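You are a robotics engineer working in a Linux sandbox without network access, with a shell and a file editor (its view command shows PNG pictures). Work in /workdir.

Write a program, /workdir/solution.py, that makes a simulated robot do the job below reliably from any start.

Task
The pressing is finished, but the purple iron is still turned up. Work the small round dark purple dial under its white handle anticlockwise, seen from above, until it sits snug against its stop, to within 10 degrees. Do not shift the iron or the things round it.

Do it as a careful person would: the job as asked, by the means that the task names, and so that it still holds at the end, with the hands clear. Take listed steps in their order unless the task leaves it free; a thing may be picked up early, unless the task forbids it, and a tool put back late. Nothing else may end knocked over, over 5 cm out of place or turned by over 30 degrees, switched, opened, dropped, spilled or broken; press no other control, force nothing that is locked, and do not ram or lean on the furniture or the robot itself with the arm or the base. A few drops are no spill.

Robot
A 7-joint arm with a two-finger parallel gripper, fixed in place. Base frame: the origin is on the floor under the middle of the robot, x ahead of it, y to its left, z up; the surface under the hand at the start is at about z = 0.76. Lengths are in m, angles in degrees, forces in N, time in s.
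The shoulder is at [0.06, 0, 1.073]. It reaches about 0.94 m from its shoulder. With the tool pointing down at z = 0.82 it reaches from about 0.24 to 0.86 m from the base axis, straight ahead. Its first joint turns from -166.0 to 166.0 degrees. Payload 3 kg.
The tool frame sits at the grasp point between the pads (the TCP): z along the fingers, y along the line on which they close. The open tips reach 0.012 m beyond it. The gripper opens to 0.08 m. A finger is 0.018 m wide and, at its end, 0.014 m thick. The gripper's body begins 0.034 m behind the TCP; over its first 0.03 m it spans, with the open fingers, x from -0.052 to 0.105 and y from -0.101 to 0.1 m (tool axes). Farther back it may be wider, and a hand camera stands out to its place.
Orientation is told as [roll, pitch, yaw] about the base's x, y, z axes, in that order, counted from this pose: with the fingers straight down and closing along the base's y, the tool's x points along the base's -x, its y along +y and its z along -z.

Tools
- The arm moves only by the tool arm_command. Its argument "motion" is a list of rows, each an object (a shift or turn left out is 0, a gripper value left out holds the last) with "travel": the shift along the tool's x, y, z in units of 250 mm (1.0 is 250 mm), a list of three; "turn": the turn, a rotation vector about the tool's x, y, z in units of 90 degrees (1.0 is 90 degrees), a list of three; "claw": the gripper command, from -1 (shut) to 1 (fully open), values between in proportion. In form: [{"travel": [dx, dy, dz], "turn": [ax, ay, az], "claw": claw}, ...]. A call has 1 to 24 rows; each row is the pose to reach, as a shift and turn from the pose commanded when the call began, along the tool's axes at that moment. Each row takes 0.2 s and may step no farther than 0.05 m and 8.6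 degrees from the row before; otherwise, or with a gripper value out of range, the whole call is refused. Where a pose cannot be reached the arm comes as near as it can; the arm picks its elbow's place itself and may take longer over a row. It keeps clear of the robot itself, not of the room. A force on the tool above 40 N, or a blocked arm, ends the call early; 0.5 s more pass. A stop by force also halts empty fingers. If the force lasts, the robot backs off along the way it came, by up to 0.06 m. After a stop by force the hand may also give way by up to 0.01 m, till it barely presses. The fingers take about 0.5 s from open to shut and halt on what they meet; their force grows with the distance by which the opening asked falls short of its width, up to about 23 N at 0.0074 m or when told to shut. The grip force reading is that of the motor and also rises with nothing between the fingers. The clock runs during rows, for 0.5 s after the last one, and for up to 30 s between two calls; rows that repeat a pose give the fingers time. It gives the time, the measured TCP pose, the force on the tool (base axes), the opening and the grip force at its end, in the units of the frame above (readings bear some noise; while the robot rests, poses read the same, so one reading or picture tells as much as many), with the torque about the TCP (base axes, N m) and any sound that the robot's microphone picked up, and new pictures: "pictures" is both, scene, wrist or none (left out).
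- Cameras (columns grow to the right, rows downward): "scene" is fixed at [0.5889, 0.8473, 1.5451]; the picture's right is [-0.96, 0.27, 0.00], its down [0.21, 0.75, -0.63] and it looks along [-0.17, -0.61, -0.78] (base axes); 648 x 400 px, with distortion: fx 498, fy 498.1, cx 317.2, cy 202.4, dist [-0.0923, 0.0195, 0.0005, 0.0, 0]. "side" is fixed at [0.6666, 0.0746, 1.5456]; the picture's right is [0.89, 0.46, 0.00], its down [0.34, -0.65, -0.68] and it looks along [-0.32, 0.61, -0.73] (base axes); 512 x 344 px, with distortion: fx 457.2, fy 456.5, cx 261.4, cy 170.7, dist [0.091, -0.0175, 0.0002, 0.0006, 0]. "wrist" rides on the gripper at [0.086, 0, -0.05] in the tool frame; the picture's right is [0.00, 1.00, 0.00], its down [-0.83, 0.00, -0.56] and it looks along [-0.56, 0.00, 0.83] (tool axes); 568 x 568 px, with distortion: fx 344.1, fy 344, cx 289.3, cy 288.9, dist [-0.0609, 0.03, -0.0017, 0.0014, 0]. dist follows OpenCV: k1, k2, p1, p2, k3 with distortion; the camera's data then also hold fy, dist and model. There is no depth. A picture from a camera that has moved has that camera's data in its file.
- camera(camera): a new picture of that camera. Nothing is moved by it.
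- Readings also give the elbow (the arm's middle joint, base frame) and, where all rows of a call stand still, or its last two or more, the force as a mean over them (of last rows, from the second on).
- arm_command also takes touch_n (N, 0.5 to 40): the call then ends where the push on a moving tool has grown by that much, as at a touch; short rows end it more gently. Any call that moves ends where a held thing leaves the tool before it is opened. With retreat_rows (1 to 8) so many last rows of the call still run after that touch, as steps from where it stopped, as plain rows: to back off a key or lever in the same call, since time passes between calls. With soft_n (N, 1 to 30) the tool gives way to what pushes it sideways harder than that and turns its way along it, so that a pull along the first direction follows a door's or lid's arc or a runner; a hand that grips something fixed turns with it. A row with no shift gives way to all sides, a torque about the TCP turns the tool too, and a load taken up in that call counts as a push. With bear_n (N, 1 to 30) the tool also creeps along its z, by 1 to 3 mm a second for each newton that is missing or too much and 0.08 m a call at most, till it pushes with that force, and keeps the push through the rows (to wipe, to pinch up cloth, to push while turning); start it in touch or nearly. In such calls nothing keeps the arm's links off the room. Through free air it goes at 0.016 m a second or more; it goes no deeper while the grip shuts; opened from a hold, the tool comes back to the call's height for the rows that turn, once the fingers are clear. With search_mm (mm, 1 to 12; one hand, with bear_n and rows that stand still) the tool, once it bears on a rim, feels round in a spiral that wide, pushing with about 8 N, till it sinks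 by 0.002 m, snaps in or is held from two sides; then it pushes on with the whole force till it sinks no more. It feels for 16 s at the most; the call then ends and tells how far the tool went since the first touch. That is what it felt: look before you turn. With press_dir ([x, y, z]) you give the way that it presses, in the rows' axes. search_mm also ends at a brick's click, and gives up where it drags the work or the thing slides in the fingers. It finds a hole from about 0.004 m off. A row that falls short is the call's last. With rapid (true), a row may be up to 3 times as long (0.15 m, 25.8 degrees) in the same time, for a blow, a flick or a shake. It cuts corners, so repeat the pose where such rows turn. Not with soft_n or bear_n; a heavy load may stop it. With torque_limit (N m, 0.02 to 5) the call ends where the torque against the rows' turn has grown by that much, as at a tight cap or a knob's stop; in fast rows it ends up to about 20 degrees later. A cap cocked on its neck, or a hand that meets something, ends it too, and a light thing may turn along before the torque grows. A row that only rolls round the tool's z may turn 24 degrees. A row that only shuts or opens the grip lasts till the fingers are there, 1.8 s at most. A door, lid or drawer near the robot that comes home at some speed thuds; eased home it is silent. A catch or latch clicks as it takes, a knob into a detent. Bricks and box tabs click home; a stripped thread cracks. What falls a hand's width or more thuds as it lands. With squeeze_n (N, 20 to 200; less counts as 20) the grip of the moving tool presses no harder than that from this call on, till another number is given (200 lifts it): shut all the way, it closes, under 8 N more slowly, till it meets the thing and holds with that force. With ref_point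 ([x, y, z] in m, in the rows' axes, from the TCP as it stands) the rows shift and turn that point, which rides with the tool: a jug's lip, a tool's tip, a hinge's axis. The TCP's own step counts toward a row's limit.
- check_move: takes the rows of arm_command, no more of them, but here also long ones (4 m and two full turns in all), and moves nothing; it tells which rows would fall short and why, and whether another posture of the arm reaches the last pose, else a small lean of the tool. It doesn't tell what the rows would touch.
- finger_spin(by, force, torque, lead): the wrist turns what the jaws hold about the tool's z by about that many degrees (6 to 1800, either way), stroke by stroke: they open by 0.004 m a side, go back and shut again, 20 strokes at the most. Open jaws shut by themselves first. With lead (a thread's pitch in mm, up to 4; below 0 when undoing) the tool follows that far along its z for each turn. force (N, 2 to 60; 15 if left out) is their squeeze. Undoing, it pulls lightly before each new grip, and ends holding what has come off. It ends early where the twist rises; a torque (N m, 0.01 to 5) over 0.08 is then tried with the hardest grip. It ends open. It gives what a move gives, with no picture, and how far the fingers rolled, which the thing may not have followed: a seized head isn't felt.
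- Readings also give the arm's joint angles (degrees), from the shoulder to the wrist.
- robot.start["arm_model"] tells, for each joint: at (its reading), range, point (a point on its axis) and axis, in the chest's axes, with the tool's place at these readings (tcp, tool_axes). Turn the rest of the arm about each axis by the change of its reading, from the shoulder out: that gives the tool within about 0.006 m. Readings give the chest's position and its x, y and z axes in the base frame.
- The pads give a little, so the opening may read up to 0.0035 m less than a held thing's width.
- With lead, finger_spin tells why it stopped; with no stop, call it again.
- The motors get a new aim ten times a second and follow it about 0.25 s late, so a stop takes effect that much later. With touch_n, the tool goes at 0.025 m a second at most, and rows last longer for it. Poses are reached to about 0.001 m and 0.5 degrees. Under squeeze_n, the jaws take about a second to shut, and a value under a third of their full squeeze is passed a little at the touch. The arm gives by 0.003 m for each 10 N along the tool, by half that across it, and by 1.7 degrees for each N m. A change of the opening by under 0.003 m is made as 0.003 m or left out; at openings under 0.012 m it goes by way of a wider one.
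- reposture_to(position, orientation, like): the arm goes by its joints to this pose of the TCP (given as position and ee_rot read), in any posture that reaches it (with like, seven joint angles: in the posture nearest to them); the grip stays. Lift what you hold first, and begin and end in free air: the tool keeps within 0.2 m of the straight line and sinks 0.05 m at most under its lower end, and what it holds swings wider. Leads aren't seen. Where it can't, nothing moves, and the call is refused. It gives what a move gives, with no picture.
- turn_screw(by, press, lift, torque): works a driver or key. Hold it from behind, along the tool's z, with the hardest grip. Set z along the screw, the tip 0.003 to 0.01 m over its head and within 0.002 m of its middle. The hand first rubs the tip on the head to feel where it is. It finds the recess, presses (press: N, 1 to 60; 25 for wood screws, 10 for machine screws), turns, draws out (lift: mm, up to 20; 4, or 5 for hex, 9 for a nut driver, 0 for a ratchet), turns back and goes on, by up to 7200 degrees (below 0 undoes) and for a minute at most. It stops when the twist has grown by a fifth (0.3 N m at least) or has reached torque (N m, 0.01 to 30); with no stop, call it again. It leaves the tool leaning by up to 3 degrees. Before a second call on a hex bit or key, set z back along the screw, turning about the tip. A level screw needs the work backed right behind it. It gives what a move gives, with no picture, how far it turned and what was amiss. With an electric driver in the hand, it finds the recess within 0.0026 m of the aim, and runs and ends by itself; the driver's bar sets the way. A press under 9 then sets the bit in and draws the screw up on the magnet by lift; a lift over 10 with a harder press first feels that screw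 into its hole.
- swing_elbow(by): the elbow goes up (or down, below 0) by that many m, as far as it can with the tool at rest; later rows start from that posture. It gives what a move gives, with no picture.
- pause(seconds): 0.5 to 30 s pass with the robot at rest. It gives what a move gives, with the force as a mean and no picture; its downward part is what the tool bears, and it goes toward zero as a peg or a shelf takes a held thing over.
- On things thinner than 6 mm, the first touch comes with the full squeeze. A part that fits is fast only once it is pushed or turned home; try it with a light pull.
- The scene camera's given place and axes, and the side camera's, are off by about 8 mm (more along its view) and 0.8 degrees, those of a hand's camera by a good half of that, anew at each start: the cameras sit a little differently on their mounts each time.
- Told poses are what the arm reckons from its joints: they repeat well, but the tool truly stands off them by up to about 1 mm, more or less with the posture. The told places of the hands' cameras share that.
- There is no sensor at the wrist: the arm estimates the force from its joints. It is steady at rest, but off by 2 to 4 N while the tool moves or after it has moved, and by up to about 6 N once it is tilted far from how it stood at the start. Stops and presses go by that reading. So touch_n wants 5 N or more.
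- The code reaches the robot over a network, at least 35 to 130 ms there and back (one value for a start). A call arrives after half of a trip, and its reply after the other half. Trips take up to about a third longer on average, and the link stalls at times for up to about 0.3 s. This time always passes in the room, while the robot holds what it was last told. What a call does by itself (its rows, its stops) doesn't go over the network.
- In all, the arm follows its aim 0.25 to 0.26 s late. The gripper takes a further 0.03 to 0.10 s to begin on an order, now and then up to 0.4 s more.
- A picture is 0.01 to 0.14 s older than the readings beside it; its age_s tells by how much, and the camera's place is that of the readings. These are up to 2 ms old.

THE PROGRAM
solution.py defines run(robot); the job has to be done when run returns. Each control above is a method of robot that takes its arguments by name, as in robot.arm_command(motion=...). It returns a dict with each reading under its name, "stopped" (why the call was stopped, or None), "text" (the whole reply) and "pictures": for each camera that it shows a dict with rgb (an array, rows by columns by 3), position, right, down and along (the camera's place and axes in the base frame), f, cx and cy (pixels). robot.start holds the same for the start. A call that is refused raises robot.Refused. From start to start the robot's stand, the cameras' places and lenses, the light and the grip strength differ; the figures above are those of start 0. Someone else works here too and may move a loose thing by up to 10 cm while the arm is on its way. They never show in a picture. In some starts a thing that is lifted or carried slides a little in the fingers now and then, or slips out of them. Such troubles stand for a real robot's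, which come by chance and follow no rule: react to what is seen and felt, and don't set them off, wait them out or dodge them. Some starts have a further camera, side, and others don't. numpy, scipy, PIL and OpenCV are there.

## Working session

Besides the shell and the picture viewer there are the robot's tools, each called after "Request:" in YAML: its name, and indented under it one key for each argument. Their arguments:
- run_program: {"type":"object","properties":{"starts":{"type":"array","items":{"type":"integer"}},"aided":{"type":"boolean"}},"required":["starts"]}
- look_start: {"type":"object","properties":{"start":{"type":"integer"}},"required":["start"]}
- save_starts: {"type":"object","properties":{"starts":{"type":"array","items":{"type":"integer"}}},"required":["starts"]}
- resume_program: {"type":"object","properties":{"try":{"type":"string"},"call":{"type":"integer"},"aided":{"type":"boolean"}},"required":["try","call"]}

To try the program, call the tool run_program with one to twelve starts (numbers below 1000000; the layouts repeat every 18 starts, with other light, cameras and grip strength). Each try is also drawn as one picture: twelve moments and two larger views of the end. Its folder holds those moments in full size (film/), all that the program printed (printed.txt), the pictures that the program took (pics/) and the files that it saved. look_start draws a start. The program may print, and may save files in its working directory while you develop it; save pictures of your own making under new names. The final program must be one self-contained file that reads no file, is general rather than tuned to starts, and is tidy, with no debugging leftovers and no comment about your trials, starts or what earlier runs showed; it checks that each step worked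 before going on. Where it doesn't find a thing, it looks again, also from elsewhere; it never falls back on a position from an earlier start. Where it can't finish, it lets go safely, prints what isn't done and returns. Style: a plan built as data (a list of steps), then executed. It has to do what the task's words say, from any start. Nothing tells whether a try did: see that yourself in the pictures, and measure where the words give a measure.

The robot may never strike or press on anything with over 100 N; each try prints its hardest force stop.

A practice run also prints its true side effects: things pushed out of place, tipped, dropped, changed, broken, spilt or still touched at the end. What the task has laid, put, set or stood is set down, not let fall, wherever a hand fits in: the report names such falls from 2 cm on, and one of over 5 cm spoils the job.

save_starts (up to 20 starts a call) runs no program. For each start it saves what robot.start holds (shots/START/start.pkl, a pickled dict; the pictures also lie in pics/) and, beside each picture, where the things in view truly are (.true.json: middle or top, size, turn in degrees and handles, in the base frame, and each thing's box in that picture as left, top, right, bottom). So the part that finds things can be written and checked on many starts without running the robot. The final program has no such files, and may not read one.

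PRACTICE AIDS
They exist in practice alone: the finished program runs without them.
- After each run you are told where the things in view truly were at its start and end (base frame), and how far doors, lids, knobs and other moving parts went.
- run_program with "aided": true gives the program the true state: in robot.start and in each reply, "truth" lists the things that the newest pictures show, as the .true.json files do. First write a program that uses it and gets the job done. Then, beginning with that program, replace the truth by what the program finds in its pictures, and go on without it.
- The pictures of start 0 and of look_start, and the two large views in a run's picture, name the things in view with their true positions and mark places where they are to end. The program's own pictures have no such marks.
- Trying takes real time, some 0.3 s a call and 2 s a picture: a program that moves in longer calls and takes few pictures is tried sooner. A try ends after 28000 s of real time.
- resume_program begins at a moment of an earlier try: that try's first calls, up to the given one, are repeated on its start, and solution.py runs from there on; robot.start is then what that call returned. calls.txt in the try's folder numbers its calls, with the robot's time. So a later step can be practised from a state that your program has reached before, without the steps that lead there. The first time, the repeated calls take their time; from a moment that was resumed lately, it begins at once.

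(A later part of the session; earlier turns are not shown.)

View /workdir/viz/d.png

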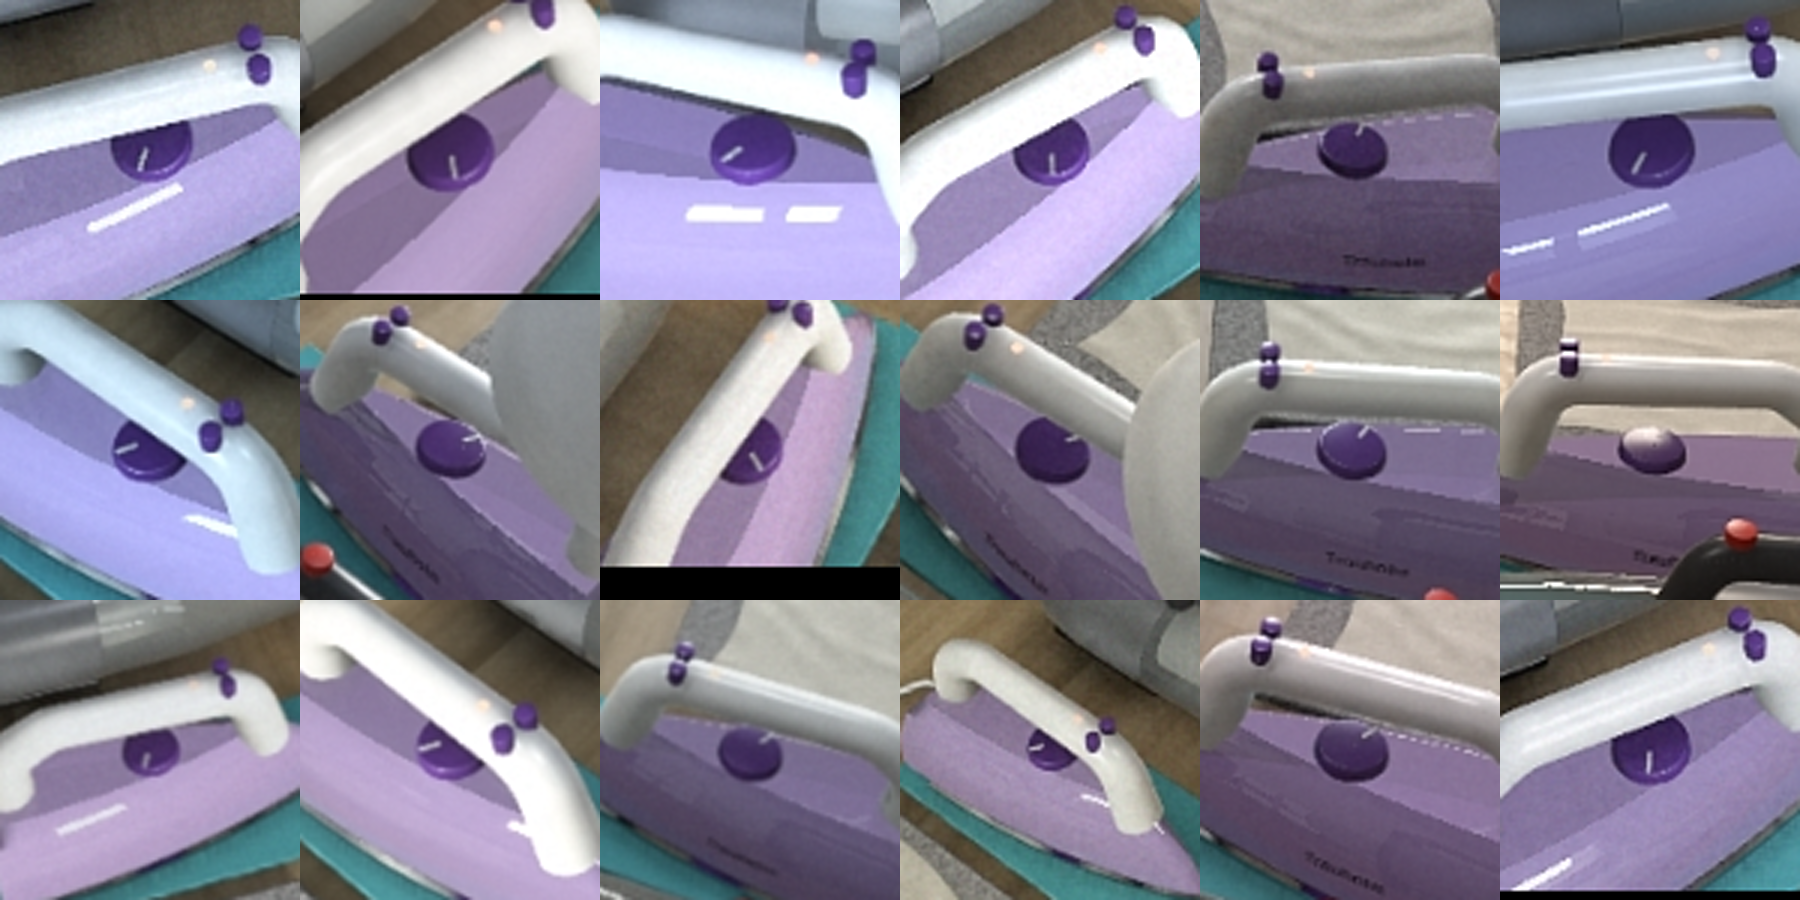

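View /workdir/viz/s2.png

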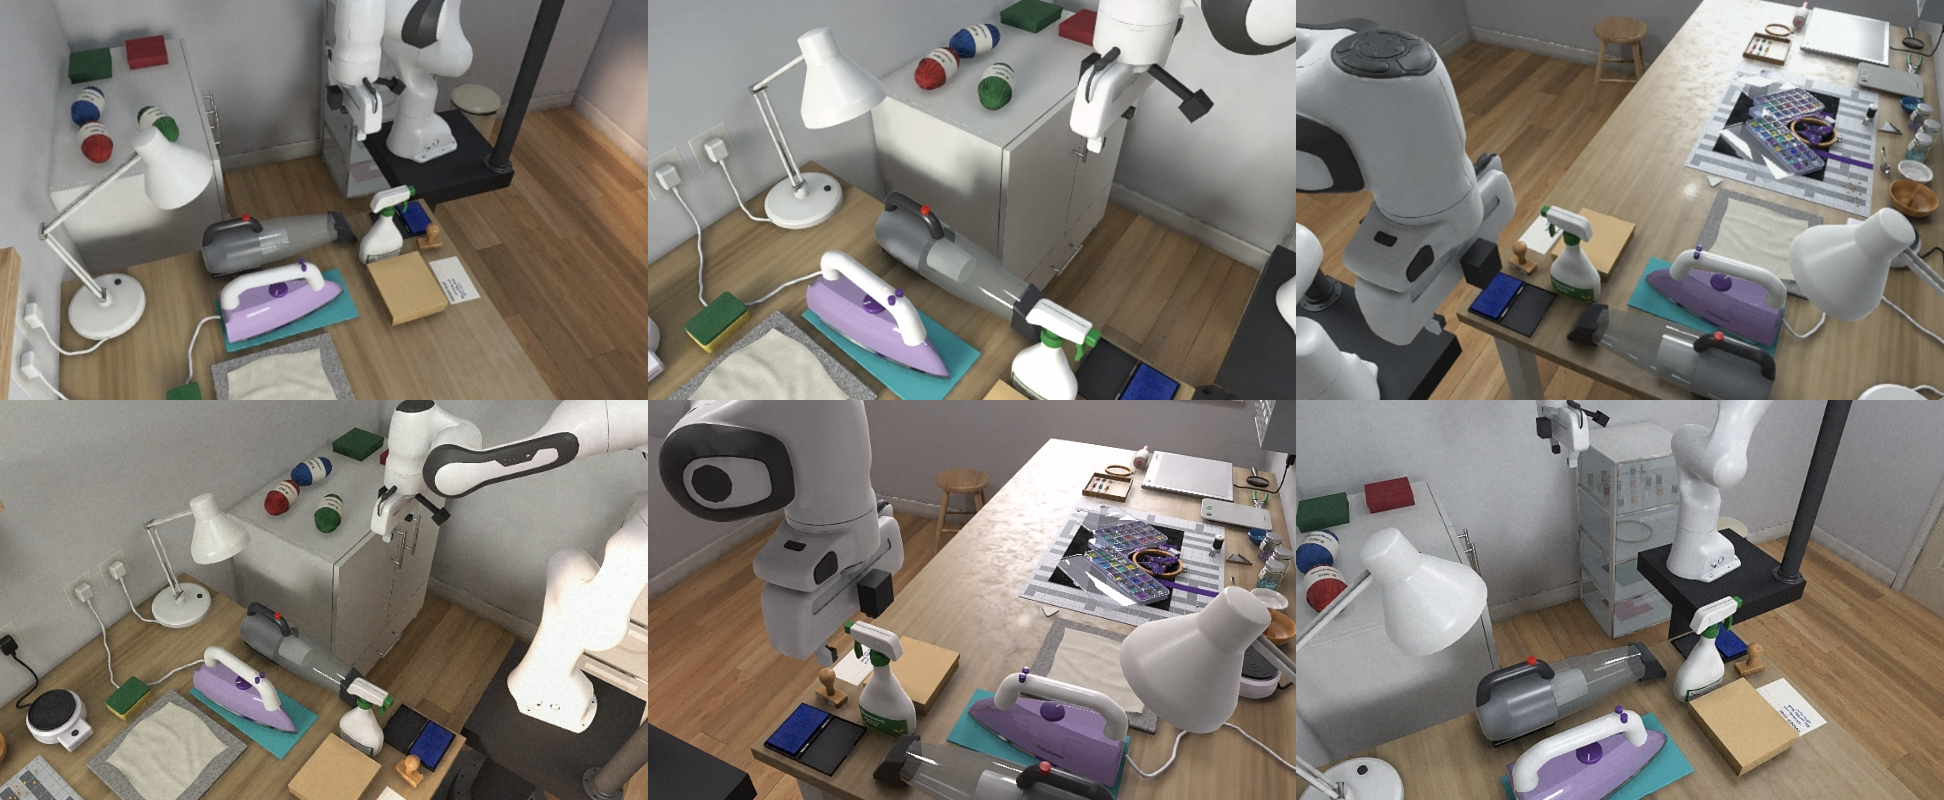

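```bash
cd /workdir; mkdir -p dev; cat > dev/common.py <<'E'
import pickle,json,glob,numpy as np,cv2
def load(s):
    d=pickle.load(open(f'/workdir/shots/{s}/start.pkl','rb'))
    seen={}
    for f in sorted(glob.glob(f'/workdir/shots/{s}/pics/*.true.json')):
        for t in json.load(open(f))['things']: seen.setdefault(t['name'],t)
    d['true']=seen
    return d
def K(p): return np.array([[p['f'],0,p['cx']],[0,p.get('fy',p['f']),p['cy']],[0,0,1.]])
def Rc(p): return np.array([p['right'],p['down'],p['along']],float)
def proj(p,X):
    X=np.atleast_2d(X); c=(X-np.array(p['position']))@Rc(p).T
    return cv2.projectPoints(c,np.zeros(3),np.zeros(3),K(p),np.array(p.get('dist',[0]*5),float))[0].reshape(-1,2)
def ray(p,uv):
    uv=np.atleast_2d(np.array(uv,float))
    n=cv2.undistortPoints(uv.reshape(-1,1,2),K(p),np.array(p.get('dist',[0]*5),float)).reshape(-1,2)
    d=np.c_[n,np.ones(len(n))]@Rc(p)
    return d/np.linalg.norm(d,axis=1,keepdims=True)
def tri(obs):
    A=np.zeros((3,3));b=np.zeros(3)
    for o,d in obs:
        M=np.eye(3)-np.outer(d,d);A+=M;b+=M@o
    X=np.linalg.solve(A,b)
    return X,[round(float(np.linalg.norm(np.cross(X-o,d))),4) for o,d in obs]
def loadpic(base):
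    p=json.load(open(base+'.json')); p['rgb']=cv2.imread(base+'.png')[...,::-1].copy(); return p
E
cat > dev/lamp.py <<'E'
from common import *
def T(obs):
    L=[]
    for s,c,uv in obs:
        d=load(s);p=d['pictures'][c];o=np.array(d['true']['iron heat dial']['centre'])*[1,1,0]
        L.append((p['position']-o,ray(p,uv)[0]))
    print(*tri(L))
print('shade top'); T([(2,'scene',(1432-1296,45)),(13,'scene',(816-648,35)),(16,'scene',(1240-648,600-400)),(15,'scene',(205,498-400)),(0,'scene',(42,138))])
print('shade rim centre'); T([(2,'scene',(1466-1296,122)),(13,'scene',(843-648,103)),(16,'scene',(1178-648,678-400)),(15,'scene',(220,545-400)),(0,'scene',(115,195))])
print('base');T([(2,'scene',(1390-1296,278)),(13,'scene',(803-648,198)),(15,'scene',(181,603-400)),(12,'scene',(107,303))])
for s in range(18):
    d=load(s)
    print(s,[ (c,np.round(p['position'],2).tolist(),round(p['f'])) for c,p in d['pictures'].items()])
E
cd dev; python3 lamp.py
```

```text
shade top
[ 0.18937409 -0.12800007  1.19738274] [0.017, 0.009, 0.0014, 0.008, 0.0159]
shade rim centre
[ 0.15556    -0.12917285  1.08770421] [0.0171, 0.0087, 0.0052, 0.0157, 0.0094]
base
[ 0.38269967 -0.14126885  0.75932878] [0.0209, 0.0079, 0.0276, 0.0186]
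0 [('scene', [0.59, 0.85, 1.55], 498), ('wrist', [0.28, 0.4, 1.16], 344), ('side', [0.67, 0.07, 1.55], 457)]
1 [('scene', [0.88, 0.9, 1.42], 482), ('wrist', [0.17, 0.46, 1.2], 344), ('side', [0.21, 1.02, 1.41], 457)]
2 [('scene', [0.41, 0.96, 1.35], 498), ('wrist', [0.32, 0.25, 1.15], 344), ('side', [0.83, -0.14, 1.35], 457)]
3 [('scene', [0.75, 0.86, 1.47], 426), ('wrist', [0.17, 0.3, 1.24], 344), ('side', [0.11, 0.93, 1.41], 457)]
4 [('scene', [0.45, -0.1, 1.48], 498), ('wrist', [0.2, 0.4, 1.24], 344), ('side', [0.11, 0.86, 1.48], 457)]
5 [('scene', [0.61, 0.92, 1.43], 498), ('wrist', [0.25, 0.26, 1.2], 344), ('side', [0.56, -0.19, 1.43], 457)]
6 [('scene', [0.2, 0.83, 1.49], 498), ('wrist', [0.31, 0.35, 1.18], 344), ('side', [0.77, 0.02, 1.46], 457)]
7 [('scene', [0.96, -0.02, 1.52], 498), ('wrist', [0.42, 0.14, 1.19], 344), ('side', [0.75, 0.84, 1.52], 394)]
8 [('scene', [0.92, 0.72, 1.45], 393), ('wrist', [-0.02, 0.47, 1.25], 344), ('side', [0.27, 1.05, 1.46], 456)]
9 [('scene', [0.86, 0.09, 1.52], 498), ('wrist', [0.14, 0.43, 1.15], 344), ('side', [0.41, 1.0, 1.52], 457)]
10 [('scene', [0.49, -0.15, 1.49], 498), ('wrist', [0.04, 0.52, 1.18], 344), ('side', [0.69, 0.92, 1.5], 457)]
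11 [('scene', [0.57, -0.24, 1.38], 498), ('wrist', [0.25, 0.25, 1.23], 344), ('side', [0.62, 0.83, 1.59], 419)]
12 [('scene', [0.75, 1.09, 1.73], 498), ('wrist', [0.31, 0.31, 1.17], 344), ('side', [0.8, 0.14, 1.58], 457)]
13 [('scene', [0.25, 0.8, 1.5], 498), ('wrist', [0.35, 0.26, 1.19], 344), ('side', [0.85, -0.02, 1.5], 457)]
14 [('scene', [0.66, -0.14, 1.6], 498), ('wrist', [0.29, 0.09, 1.22], 344), ('side', [0.77, 0.91, 1.87], 457)]
15 [('scene', [0.08, 0.91, 1.79], 498), ('wrist', [0.38, 0.09, 1.17], 344), ('side', [0.77, -0.08, 1.61], 457)]
16 [('scene', [0.71, -0.1, 1.47], 498), ('wrist', [0.32, 0.26, 1.16], 344), ('side', [0.87, 0.74, 1.47], 452)]
17 [('scene', [0.77, 0.83, 1.43], 432), ('wrist', [0.33, -0.06, 1.16], 344), ('side', [0.69, -0.21, 1.66], 457)]
```

```bash
cd /workdir; cat > dev/lib.txt <<'E'
import numpy as np, cv2, pickle
from scipy.spatial.transform import Rotation as Rot, Slerp
R0=np.diag([-1.,1,-1])
def pose_of(r): return np.array(r['position'],float), Rot.from_euler('xyz',r['ee_rot'],degrees=True).as_matrix()@R0
def down(yaw,pitch=0,roll=0): return Rot.from_euler('xyz',[roll,pitch,yaw],degrees=True).as_matrix()@R0
def frame(az,el,roll):
    """tool z at azimuth az, el below level; roll 0: tool x up"""
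    a,e=np.radians([az,el]); z=np.array([np.cos(a)*np.cos(e),np.sin(a)*np.cos(e),-np.sin(e)])
    x=np.array([np.cos(a)*np.sin(e),np.sin(a)*np.sin(e),np.cos(e)])
    return np.c_[x,np.cross(z,x),z]@Rot.from_euler('z',roll,degrees=True).as_matrix()
class Arm:
    def __init__(s,robot): s.robot=robot; s.r=robot.start; s.p,s.R=pose_of(s.r)
    def rows(s,poses,claw=None):
        out=[]
        for p,R in poses:
            row={'travel':(s.R.T@(p-s.p)/.25).tolist(),'turn':(Rot.from_matrix(s.R.T@R).as_rotvec(degrees=True)/90).tolist()}
            if claw is not None: row['claw']=claw
            out.append(row)
        return out
    def path(s,way,step=.035,ang=7):
        p0,Ra=s.p,s.R; out=[]
        for p,R in way:
            p=np.array(p,float); rv=Rot.from_matrix(Ra.T@R).as_rotvec()
            n=max(1,int(np.ceil(max(np.linalg.norm(p-p0)/step,np.degrees(np.linalg.norm(rv))/ang))))
            out+=[(p0+(p-p0)*i/n,Ra@Rot.from_rotvec(rv*i/n).as_matrix()) for i in range(1,n+1)]
            p0,Ra=p,R
        return out
    def go(s,way,step=.035,ang=7,claw=None,pictures=None,**kw):
        poses=s.path(way,step,ang)
        while poses:
            c,poses=poses[:20],poses[20:]
            k=dict(kw)
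            if pictures and not poses: k['pictures']=pictures
            s.r=s.robot.arm_command(motion=s.rows(c,claw),**k)
            s.p,s.R=c[-1]
            if s.r['stopped']:
                print('STOPPED',s.r['text']); s.p,s.R=pose_of(s.r); break
        p,R=pose_of(s.r)
        print('t',s.r['time'],'p',p,'err',np.round((p-s.p)*1000,1),round(np.degrees(Rot.from_matrix(R.T@s.R).magnitude()),2),'F',s.r['contact_force'],'T',s.r['ft_torque'],'q',s.r['joint angles'],'gap',s.r['finger_gap'])
        return s.r
def truth(r,name):
    t=r['truth']
    if isinstance(t,dict): t=t.get('things',t)
    for x in t:
        if x['name']==name: return x
E
cat dev/lib.txt > solution.py; cat >> solution.py <<'E'
def run(robot):
    a=Arm(robot)
    print(robot.start['truth'])
    D=np.array(truth(robot.start,'iron heat dial')['centre'])*[1,1,0]
    r=a.go([(D+[-.13,0,1.08],down(0))],pictures='both')
    print(r['text']); print(r.keys())
    a.go([(D+[-.06,0,.99],down(0))],pictures='wrist')
    a.go([(D+[-.08,-.08,1.03],down(45))],pictures='wrist')
    a.go([(D+[-.06,-.07,.96],down(60))],pictures='wrist')
    a.go([(D+[-.06,-.07,.96],down(90))],pictures='both')
    a.go([(D+[-.07,-.16,.96],down(90,-15))],pictures='both')
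    a.go([(D+[-.07,-.26,.96],down(90,-25))],pictures='both')
    a.go([(D+[-.07,-.26,.96],down(90,-25))],claw=-1,pictures='both')
    a.go([(D+[-.08,-.2,1.08],down(90))],pictures='both')
E
```

```text
(no output)
```

Request:
run_program:
  starts: [2]
  aided: true

```text
start 2: the program ran to its end; ended at 13 s after 9 calls; force stops 0; side effects: none; picture: runs/002_start2/film.png
truly, at the start (base frame, m): iron heat dial middle [0.615, 0.48, 0.844], turned to 120.0 degrees (shut 0.0, open 270.0); spray bottle trigger middle [0.298, 0.403, 0.935], turned to -0.0 degrees (shut 0.0, open 20.0); hand vacuum power button middle [0.644, 0.318, 0.912], slid to -0.0 (shut 0.0, open 0.002); spray bottle middle [0.335, 0.403, 0.87], turned 0.0 degrees; hand vacuum middle [0.564, 0.318, 0.836], turned 0.0 degrees; ink pad lid middle [0.273, 0.318, 0.762], turned to 180.0 degrees (shut 0.0, open 180.0); ink pad middle [0.199, 0.318, 0.766], turned -90.0 degrees; rubber stamp middle [0.205, 0.41, 0.799], turned -10.0 degrees; brown gift box lid middle [0.325, 0.52, 0.79], turned -90.0 degrees; brown gift box middle [0.325, 0.52, 0.777], turned -90.0 degrees; iron middle [0.6, 0.48, 0.841], turned 0.0 degrees
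truly, at the end (base frame, m): iron heat dial middle [0.615, 0.48, 0.844], turned to 120.0 degrees (shut 0.0, open 270.0); hand vacuum power button middle [0.644, 0.318, 0.912], slid to -0.0 (shut 0.0, open 0.002); hand vacuum middle [0.564, 0.318, 0.836], turned 0.0 degrees; spray bottle trigger middle [0.298, 0.403, 0.935], turned to -0.0 degrees (shut 0.0, open 20.0); spray bottle middle [0.335, 0.403, 0.87], turned 0.0 degrees; iron middle [0.6, 0.48, 0.841], turned 0.0 degrees; silicone iron rest middle [0.6, 0.48, 0.762], turned -90.0 degrees; ink pad lid middle [0.273, 0.318, 0.762], turned to 180.0 degrees (shut 0.0, open 180.0); brown gift box lid middle [0.325, 0.52, 0.79], turned -90.0 degrees; brown gift box middle [0.325, 0.52, 0.777], turned -90.0 degrees
truly, parts that move: iron heat dial turns from 0 (shut) to 270 (open) degrees: 120 at the start, 120 to 120 on the way, 120 at the end; spray bottle trigger turns from 0 (shut) to 20 (open) degrees: -0 at the start, -0 to -0 on the way, -0 at the end; hand vacuum power button slides from 0 (shut) to 2 (open) mm: -0 at the start, -0 to -0 on the way, -0 at the end; ink pad lid turns from 0 (shut) to 180 (open) degrees: 180 at the start, 180 to 180 on the way, 180 at the end
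]]}, {'name': 'brown gift box lid', 'centre': [0.325, 0.52, 0.79], 'size': [0.154, 0.134, 0.014], 'yaw': -90.0, 'tilt': 0, 'foot_top_z': [0.783, 0.797]}, {'name': 'brown gift box', 'centre': [0.325, 0.52, 0.777], 'size': [0.15, 0.13, 0.035], 'yaw': -90.0, 'tilt': 0, 'foot_top_z': [0.76, 0.795]}, {'name': 'iron', 'centre': [0.6, 0.48, 0.841], 'size': [0.28, 0.115, 0.151], 'yaw': 0.0, 'tilt': 0, 'foot_top_z': [0.765, 0.916], 'handles': [[0.61, 0.48, 0.894]]}]
t 2.0 p [0.4848 0.4801 1.0797] err [-0.2  0.1 -0.3] 0.1 F [-0.7, -1.5, 1.7] T [0.34, -0.12, 0.01] q [40.7, 16.2, 8.8, 95.9, -2.7, 68.2, 50.2] gap 0.08
time: 2.0
position: [0.4848, 0.4801, 1.0797]
ee_rot: [-0.1, 0.0, 0.0]
contact_force: [-0.7, -1.5, 1.7]
ft_torque: [0.34, -0.12, 0.01]
finger_gap: 0.08
grip_force: 0.1
joint angles: [40.7, 16.2, 8.8, 95.9, -2.7, 68.2, 50.2]
elbow: [0.1781, 0.1179, 1.3541]
joints allow a turn about the tool's z of: [70.0, -290.0]
chest position: [-0.0, -0.0, 1.073]
chest axes: [[1.0, 0.0, 0.0001], [0.0, 1.0, 0.0], [-0.0001, 0.0, 1.0]]
dict_keys(['stopped', 'text', 'time', 'position', 'ee_rot', 'contact_force', 'ft_torque', 'finger_gap', 'grip_force', 'joint angles', 'elbow', "joints allow a turn about the tool's z of", 'chest position', 'chest axes', 'truth', 'pictures'])
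t 3.4 p [0.5551 0.4805 0.9906] err [0.1 0.5 0.6] 0.0 F [-0.8, -1.6, 2.3] T [0.21, -0.18, 0.01] q [38.3, 29.2, 7.1, 89.6, -3.9, 61.4, 46.3] gap 0.08
t 5.5 p [0.5348 0.3996 1.0297] err [-0.2 -0.4 -0.3] 0.1 F [-0.5, -0.5, 0.1] T [0.16, -0.04, 0.06] q [28.4, 14.9, 12.8, 105.6, -3.8, 59.9, -2.4] gap 0.08
t 6.7 p [0.5547 0.4102 0.9606] err [-0.3  0.2  0.6] 0.36 F [-1.3, -1.4, 2.1] T [0.18, -0.24, -0.04] q [27.2, 23.5, 13.8, 103.9, -6.9, 53.6, -16.2] gap 0.08
t 8.4 p [0.555  0.4101 0.9596] err [ 0.   0.1 -0.4] 0.22 F [0.2, -0.5, 0.2] T [0.22, -0.07, -0.02] q [23.0, 23.9, 18.4, 104.1, -9.1, 53.5, -44.7] gap 0.08
t 9.6 p [0.5446 0.3192 0.9597] err [-0.4 -0.8 -0.3] 0.48 F [-0.1, 1.3, 1.4] T [-0.09, 0.02, 0.04] q [7.8, 11.3, 23.8, 125.5, 14.0, 36.8, -70.1] gap 0.08
t 10.8 p [0.5444 0.2198 0.9604] err [-0.6 -0.2  0.4] 0.51 F [0.2, 0.9, -1.9] T [-0.02, 0.03, 0.01] q [-3.1, 4.2, 23.3, 134.1, 36.9, 38.8, -98.8] gap 0.08
t 12.0 p [0.5447 0.2198 0.96  ] err [-0.3 -0.2  0. ] 0.35 F [0.9, 2.1, -0.7] T [-0.19, 0.01, 0.03] q [-3.0, 4.3, 23.2, 134.0, 36.6, 38.8, -98.5] gap 0.0
t 13.3 p [0.5349 0.2787 1.0809] err [-0.1 -1.3  0.9] 0.33 F [0.6, -0.6, 1.1] T [0.12, -0.04, -0.01] q [3.5, 0.2, 27.0, 116.8, -0.4, 63.2, -59.1] gap 0.0
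```

```bash
cd /workdir; ls runs/002_start2 runs/002_start2/pics runs/002_start2/film; cat > dev/mont.py <<'E'
import cv2,numpy as np,sys
out,cols,w=sys.argv[1],int(sys.argv[2]),int(sys.argv[3])
ims=[cv2.imread(f) for f in sys.argv[4:]]
h=int(w*ims[0].shape[0]/ims[0].shape[1])
ims=[cv2.resize(i,(w,h),interpolation=cv2.INTER_AREA) for i in ims]
while len(ims)%cols: ims.append(ims[0]*0)
cv2.imwrite(out,np.vstack([np.hstack(ims[i:i+cols]) for i in range(0,len(ims),cols)]))
E
python3 dev/mont.py viz/m.png 3 568 $(ls runs/002_start2/pics/*wrist.png | tail -9)
```

```text
runs/002_start2:
calls.txt
film
film.png
pics
printed.txt
solution.py

runs/002_start2/film:
00_0s.png
01_2s.png
02_2s.png
03_8s.png
04_10s.png
05_10s.png
06_11s.png
07_11s.png
08_12s.png
09_13s.png
10_13s.png
11_13s.png

runs/002_start2/pics:
000_scene.json
000_scene.png
000_side.json
000_side.png
000_wrist.json
000_wrist.png
001_scene.json
001_scene.png
001_wrist.json
001_wrist.png
002_wrist.json
002_wrist.png
003_wrist.json
003_wrist.png
004_wrist.json
004_wrist.png
005_scene.json
005_scene.png
005_wrist.json
005_wrist.png
006_scene.json
006_scene.png
006_wrist.json
006_wrist.png
007_scene.json
007_scene.png
007_wrist.json
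007_wrist.png
008_scene.json
008_scene.png
008_wrist.json
008_wrist.png
009_scene.json
009_scene.png
009_wrist.json
009_wrist.png
```

View /workdir/viz/m.png

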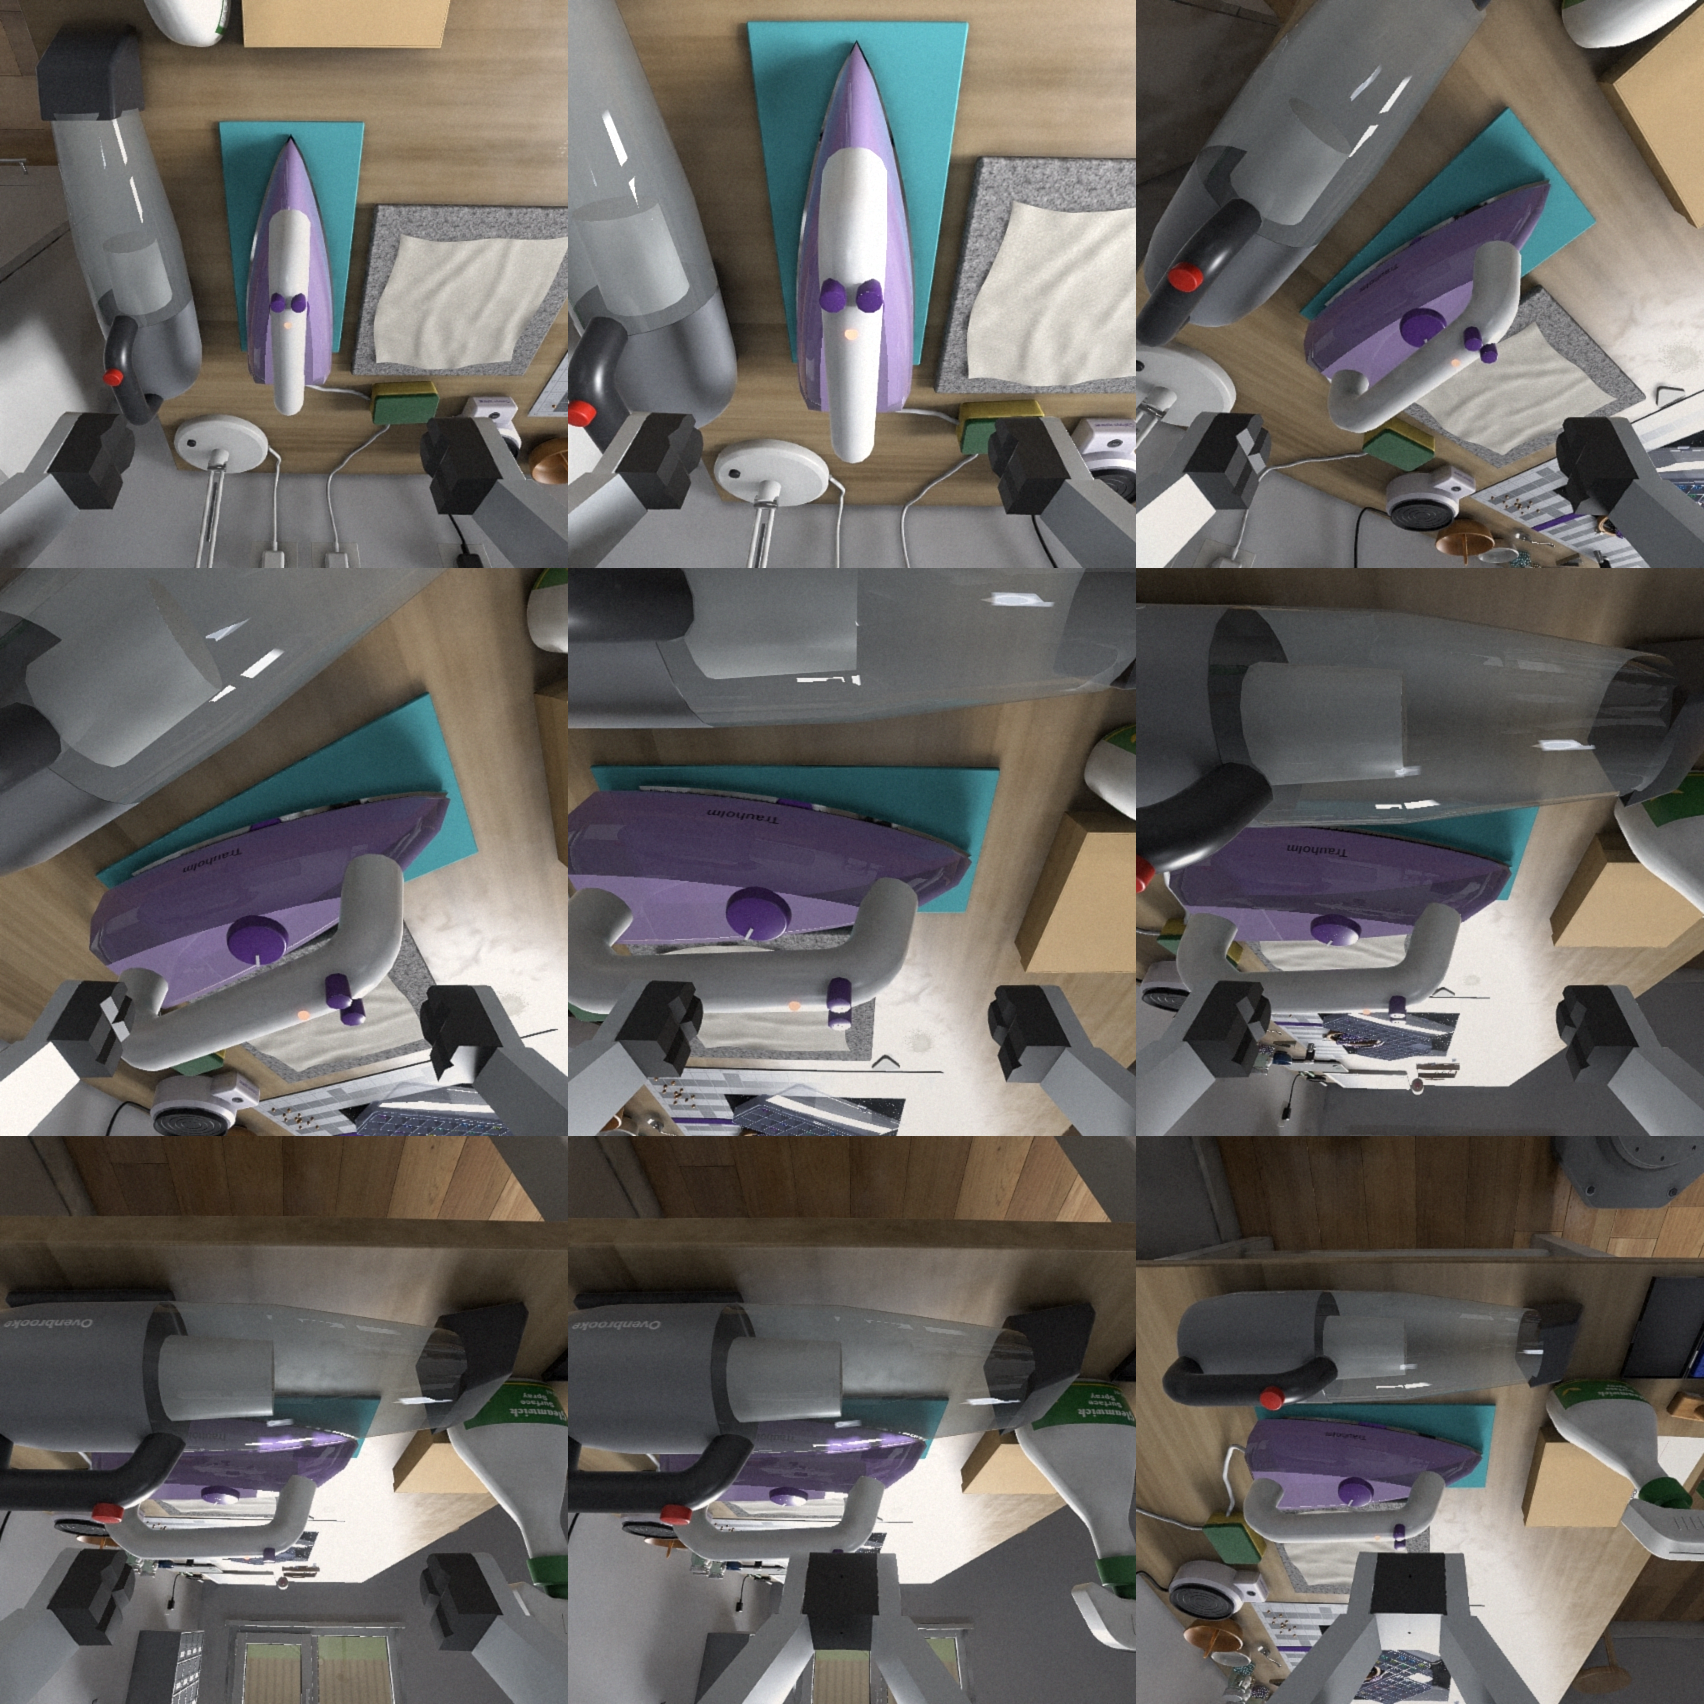

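View /workdir/runs/002_start2/film.png

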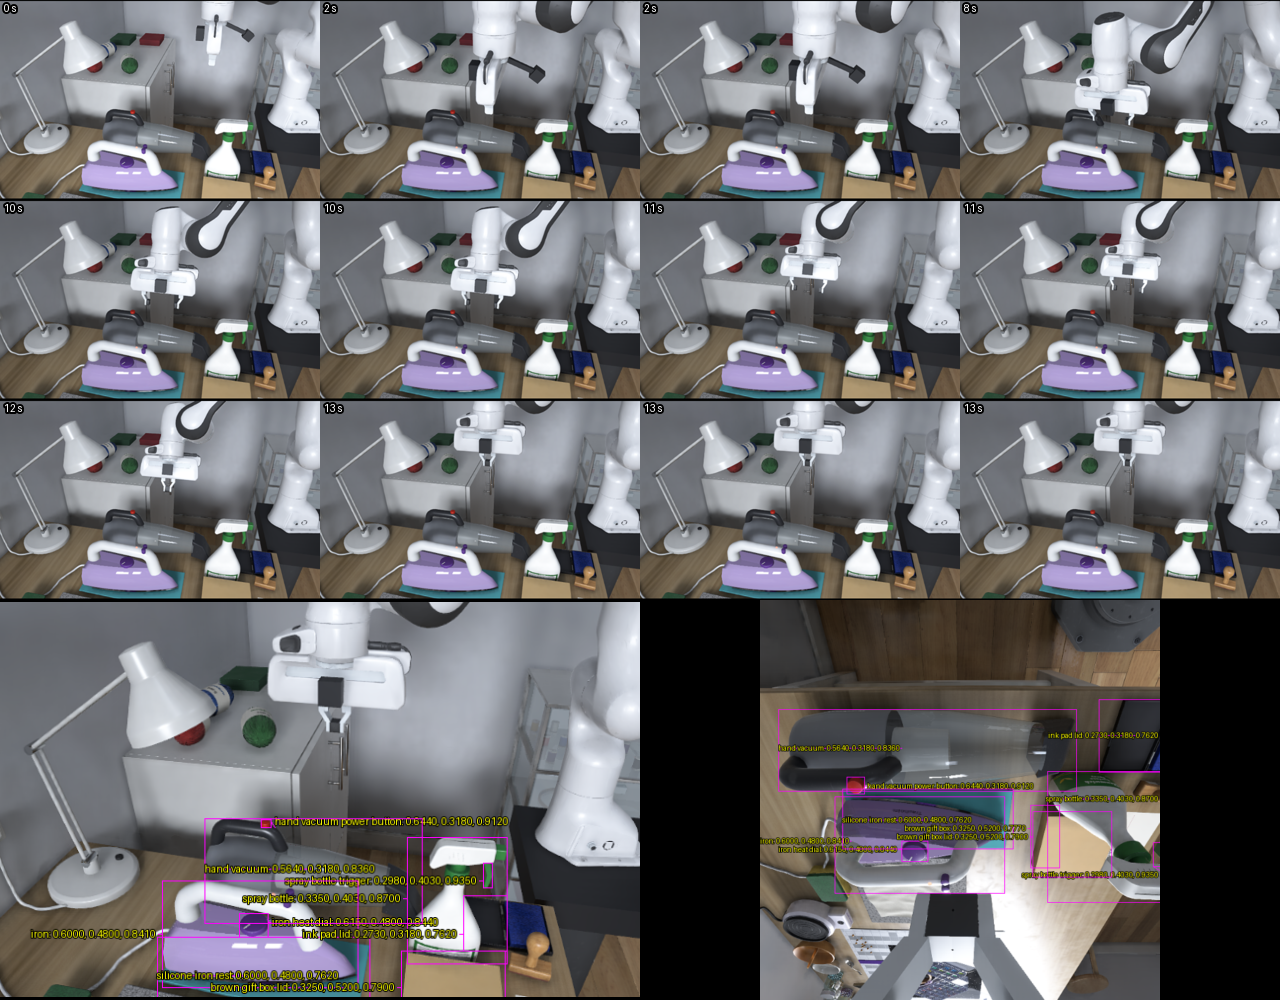

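```bash
cd /workdir; cat > dev/zoom.py <<'E'
import cv2,numpy as np,sys
def crop(f,x0,y0,x1,y1,k,g=0.7):
    im=cv2.imread(f)[y0:y1,x0:x1]; im=(255*(im/255.)**g).astype(np.uint8)
    im=cv2.resize(im,None,fx=k,fy=k,interpolation=cv2.INTER_CUBIC)
    for x in range((x0//20+1)*20,x1,20):
        X=int((x-x0+.5)*k); cv2.line(im,(X,0),(X,8),(0,255,255)); cv2.putText(im,str(x),(X-12,20),0,.35,(0,255,255))
    for y in range((y0//20+1)*20,y1,20):
        Y=int((y-y0+.5)*k); cv2.line(im,(0,Y),(8,Y),(0,255,255)); cv2.putText(im,str(y),(10,Y+4),0,.35,(0,255,255))
    return im
if __name__=='__main__':
    a=sys.argv; cv2.imwrite('/workdir/viz/z.png',crop(a[1],*map(int,a[2:7])))
E
cd dev; python3 -c "
from zoom import *
P='../runs/002_start2/pics/'
a=crop(P+'005_wrist.png',0,280,400,480,3)
b=np.hstack([crop(P+'002_wrist.png',0,390,200,568,3,.5),crop(P+'008_wrist.png',180,390,380,568,3,.5)])
cv2.imwrite('../viz/z.png',np.vstack([a,b]))
"
```

```text
(no output)
```

View /workdir/viz/z.png

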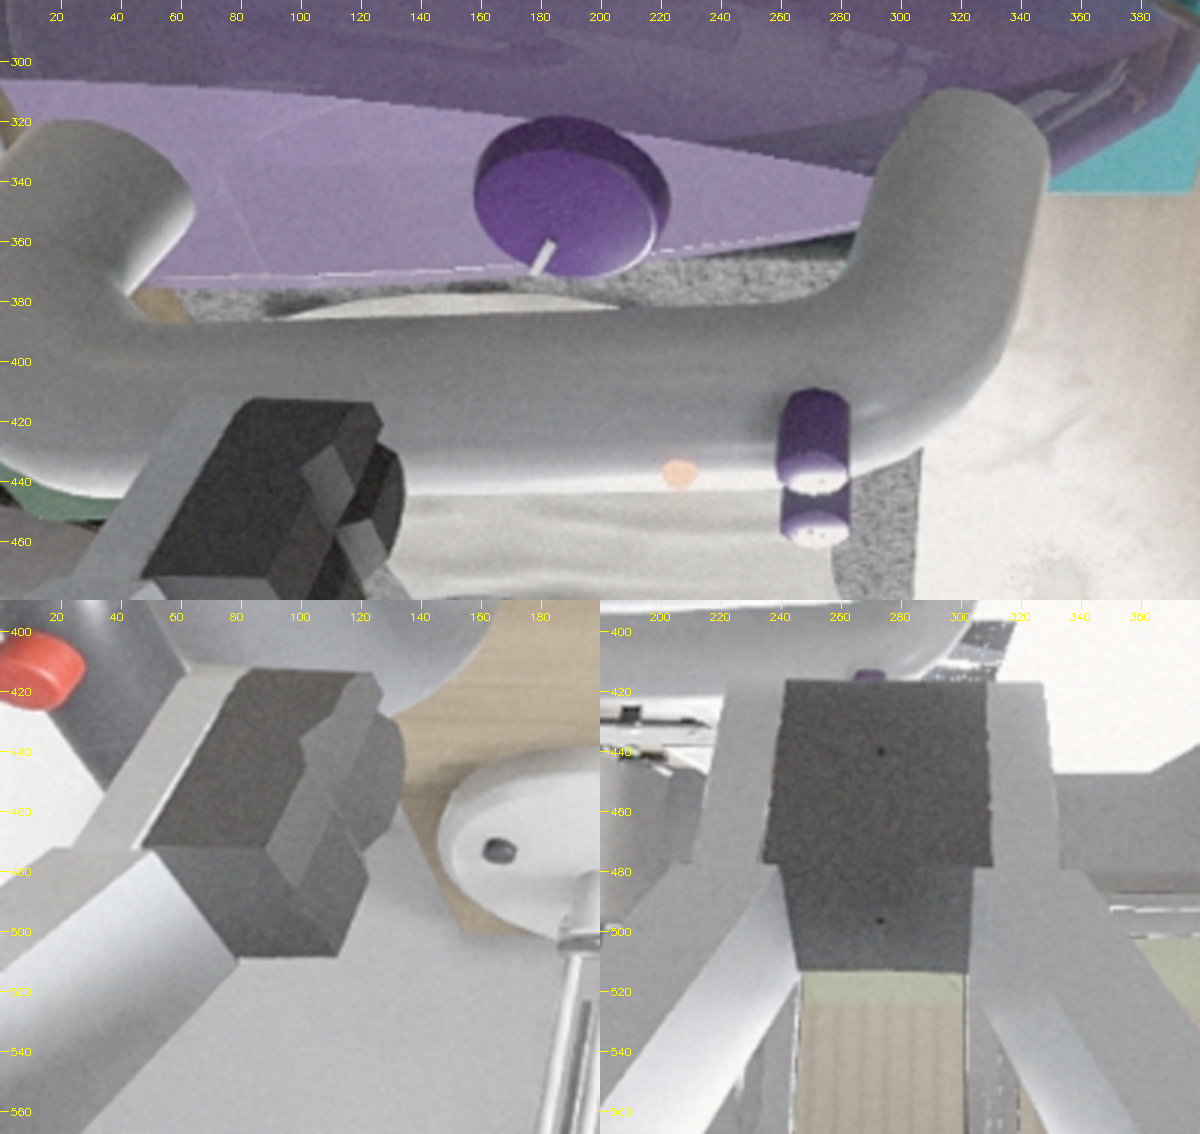

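```bash
cd /workdir/dev; cat > ba.py <<'E'
from common import *
from scipy.optimize import least_squares
from scipy.spatial.transform import Rotation as Rot
P={i:loadpic(f'../runs/002_start2/pics/{i:03d}_wrist') for i in range(0,10)}
def m(i,x,y): return (x-568*((i-1)%3),y-568*((i-1)//3))
obs={'led':{1:(288,326),2:(851,334),3:(1455,362),4:(303,1015),5:(794,1005.5),9:(1378,1539)},
'restA':{1:(220,122),2:(748,22),3:(1508,109),4:(428,692),5:(998,769),6:None,9:(1496,1405)},
'restB':{1:(364,122),2:(968,22),3:(1596,224),4:(478,852),5:(989,912),9:(1484,1487)},
'restC':{4:(96,877),5:(593,765),3:(1301,312),2:(794,364)},
'boxA':{1:(244,46),5:(1015,970),6:(1551,946),3:(1586,86),9:(1523,1525)},
'red':{1:(112,378),2:(580,414),3:(1184,278),7:(107,1514),9:(1272,1400)},
}
O=[(n,i,m(i,*uv)) for n,o in obs.items() for i,uv in o.items() if uv]
names=list(obs)
def corr(p,x):
    q=dict(p);R=Rc(p);q['position']=np.array(p['position'])+x[:3]@R
    R2=Rot.from_rotvec(x[3:6]).as_matrix()@R; q['right'],q['down'],q['along']=R2; return q
X0=[tri([(np.array(P[i]['position']),ray(P[i],uv)[0]) for n2,i,uv in O if n2==n])[0] for n in names]
def f(x):
    X=x[6:].reshape(-1,3)
    return np.concatenate([proj(corr(P[i],x),X[names.index(n)])[0]-uv for n,i,uv in O]+[x[:3]/.005,x[3:6]/.008,[(X[names.index(k)][2]-.765)/.001 for k in('restA','restB','restC')]])
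r=least_squares(f,np.r_[np.zeros(6),np.ravel(X0)],loss='soft_l1')
D=np.array([.615,.48,0])
print(r.x[:3]*1000,np.degrees(r.x[3:6]),np.sqrt(np.mean(r.fun**2)))
for n,X in zip(names,r.x[6:].reshape(-1,3)): print(n,np.round(X-D,4))
Q={i:corr(P[i],r.x) for i in P}
def onplane(i,uv,ax,v):
    d=ray(Q[i],uv);o=Q[i]['position']-D; return np.round(o+d*((v-o[ax])/d[:,ax])[:,None],4)
print('dial top',onplane(5,[(158.5,347),(218,352),(186,329.5),(194,371.5),(177,371),(184,360)],2,.849))
print('deck',onplane(5,[(20,306.5),(120,312),(220,325),(288,338),(288,354),(230,362),(120,370.5),(186,318.5)],2,.839))
for u in (100,150,200,250):
  for v in {100:(386.5,),150:(385,444),200:(383.5,443),250:(382,442.5)}[u]:
    d=ray(Q[5],(u,v))[0];o=Q[5]['position']-D;n=np.array([-d[2],d[1]]);n/=np.linalg.norm(n); print(u,v,'dist of (0,.894) to tangent',round(n@(np.array([0,.894])-o[1:]),4))
print('posts',onplane(5,[(294,335),(289,358),(281,374),(265,381),(349,335),(333,398),(65,348),(43,377)],1,0))
print('buttons',onplane(5,[(271,439)],1,-.009),onplane(2,[(832-568,297),(870-568,298)],2,.916))
print('handle width',onplane(2,[(822-568,340),(884-568,340),(828-568,420),(876-568,420)],2,.894))
print('nose',onplane(2,[(857-568,41)],2,.768), 'sides',onplane(2,[(797-568,310),(912-568,330),(805-568,408),(907-568,410)],2,.78))
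print('vac',onplane(9,[(1180-1136,1400-1136),(1165-1136,1385-1136),(1335-1136,1365-1136),(1300-1136,1385-1136)],1,-.162))
import pickle;pickle.dump(Q,open('Q.pkl','wb'))
# fingers in tool frame
ax=np.array([[0,1,0],[-.8262,0,-.5634],[-.5634,0,.8262]])
c=dict(P[8],position=np.array([.086,0,-.0505]),right=ax[0],down=ax[1],along=ax[2]);c=corr(c,r.x)
d=ray(c,[(222,417),(242,417),(308,417),(328,418),(234,477),(310,478),(211,477),(333,478)]);o=c['position'];print(np.round(o+d*((.009-o[0])/d[:,0])[:,None],4))
E
python3 ba.py
```

```text
[ 4.59897832 -1.63527702  3.59033557] [0.05591854 0.668674   0.43011871] 18.30177146082763
led [-3.200e-02 -1.000e-04  9.098e-01]
restA [-0.1646 -0.0693  0.7643]
restB [-0.1647  0.0711  0.7653]
restC [ 0.1379 -0.07    0.7651]
boxA [-0.167  -0.0294  0.871 ]
red [ 0.0307 -0.1649  0.915 ]
dial top [[ 2.06e-02 -2.70e-03  8.49e-01]
 [-1.73e-02  7.00e-04  8.49e-01]
 [ 2.00e-04 -1.79e-02  8.49e-01]
 [ 1.20e-03  1.95e-02  8.49e-01]
 [ 1.28e-02  1.94e-02  8.49e-01]
 [ 6.10e-03  8.60e-03  8.49e-01]]
deck [[ 0.1094 -0.0259  0.839 ]
 [ 0.0444 -0.0228  0.839 ]
 [-0.0185 -0.0134  0.839 ]
 [-0.062  -0.003   0.839 ]
 [-0.062   0.0116  0.839 ]
 [-0.0216  0.0202  0.839 ]
 [ 0.06    0.0314  0.839 ]
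 [ 0.0027 -0.0184  0.839 ]]
100 386.5 dist of (0,.894) to tangent 0.0112
150 385 dist of (0,.894) to tangent 0.0128
150 444 dist of (0,.894) to tangent -0.0171
200 383.5 dist of (0,.894) to tangent 0.0142
200 443 dist of (0,.894) to tangent -0.0159
250 382 dist of (0,.894) to tangent 0.0155
250 442.5 dist of (0,.894) to tangent -0.0151
posts [[-0.0659  0.      0.8327]
 [-0.0628  0.      0.8541]
 [-0.0583  0.      0.8672]
 [-0.0491  0.      0.8727]
 [-0.103   0.      0.8321]
 [-0.0875  0.      0.8842]
 [ 0.0837  0.      0.8491]
 [ 0.0836  0.      0.8737]]
buttons [[-0.0552 -0.009   0.9152]] [[-0.0583 -0.0077  0.916 ]
 [-0.058   0.0088  0.916 ]]
handle width [[-0.0127 -0.0168  0.894 ]
 [-0.0132  0.018   0.894 ]
 [ 0.0622 -0.0172  0.894 ]
 [ 0.0615  0.016   0.894 ]]
nose [[-0.1551  0.001   0.768 ]] sides [[ 0.0547 -0.0555  0.78  ]
 [ 0.0784  0.0556  0.78  ]
 [ 0.204  -0.0611  0.78  ]
 [ 0.2055  0.0615  0.78  ]]
vac [[ 1.035e-01 -1.620e-01  9.114e-01]
 [ 1.315e-01 -1.620e-01  8.872e-01]
 [-2.000e-04 -1.620e-01  8.483e-01]
 [ 1.890e-02 -1.620e-01  8.867e-01]]
[[ 0.009  -0.0134  0.0066]
 [ 0.009  -0.0083  0.0067]
 [ 0.009   0.0086  0.007 ]
 [ 0.009   0.0137  0.0067]
 [ 0.009  -0.0082 -0.0088]
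 [ 0.009   0.0086 -0.0087]
 [ 0.009  -0.0133 -0.0089]
 [ 0.009   0.0136 -0.0086]]
```

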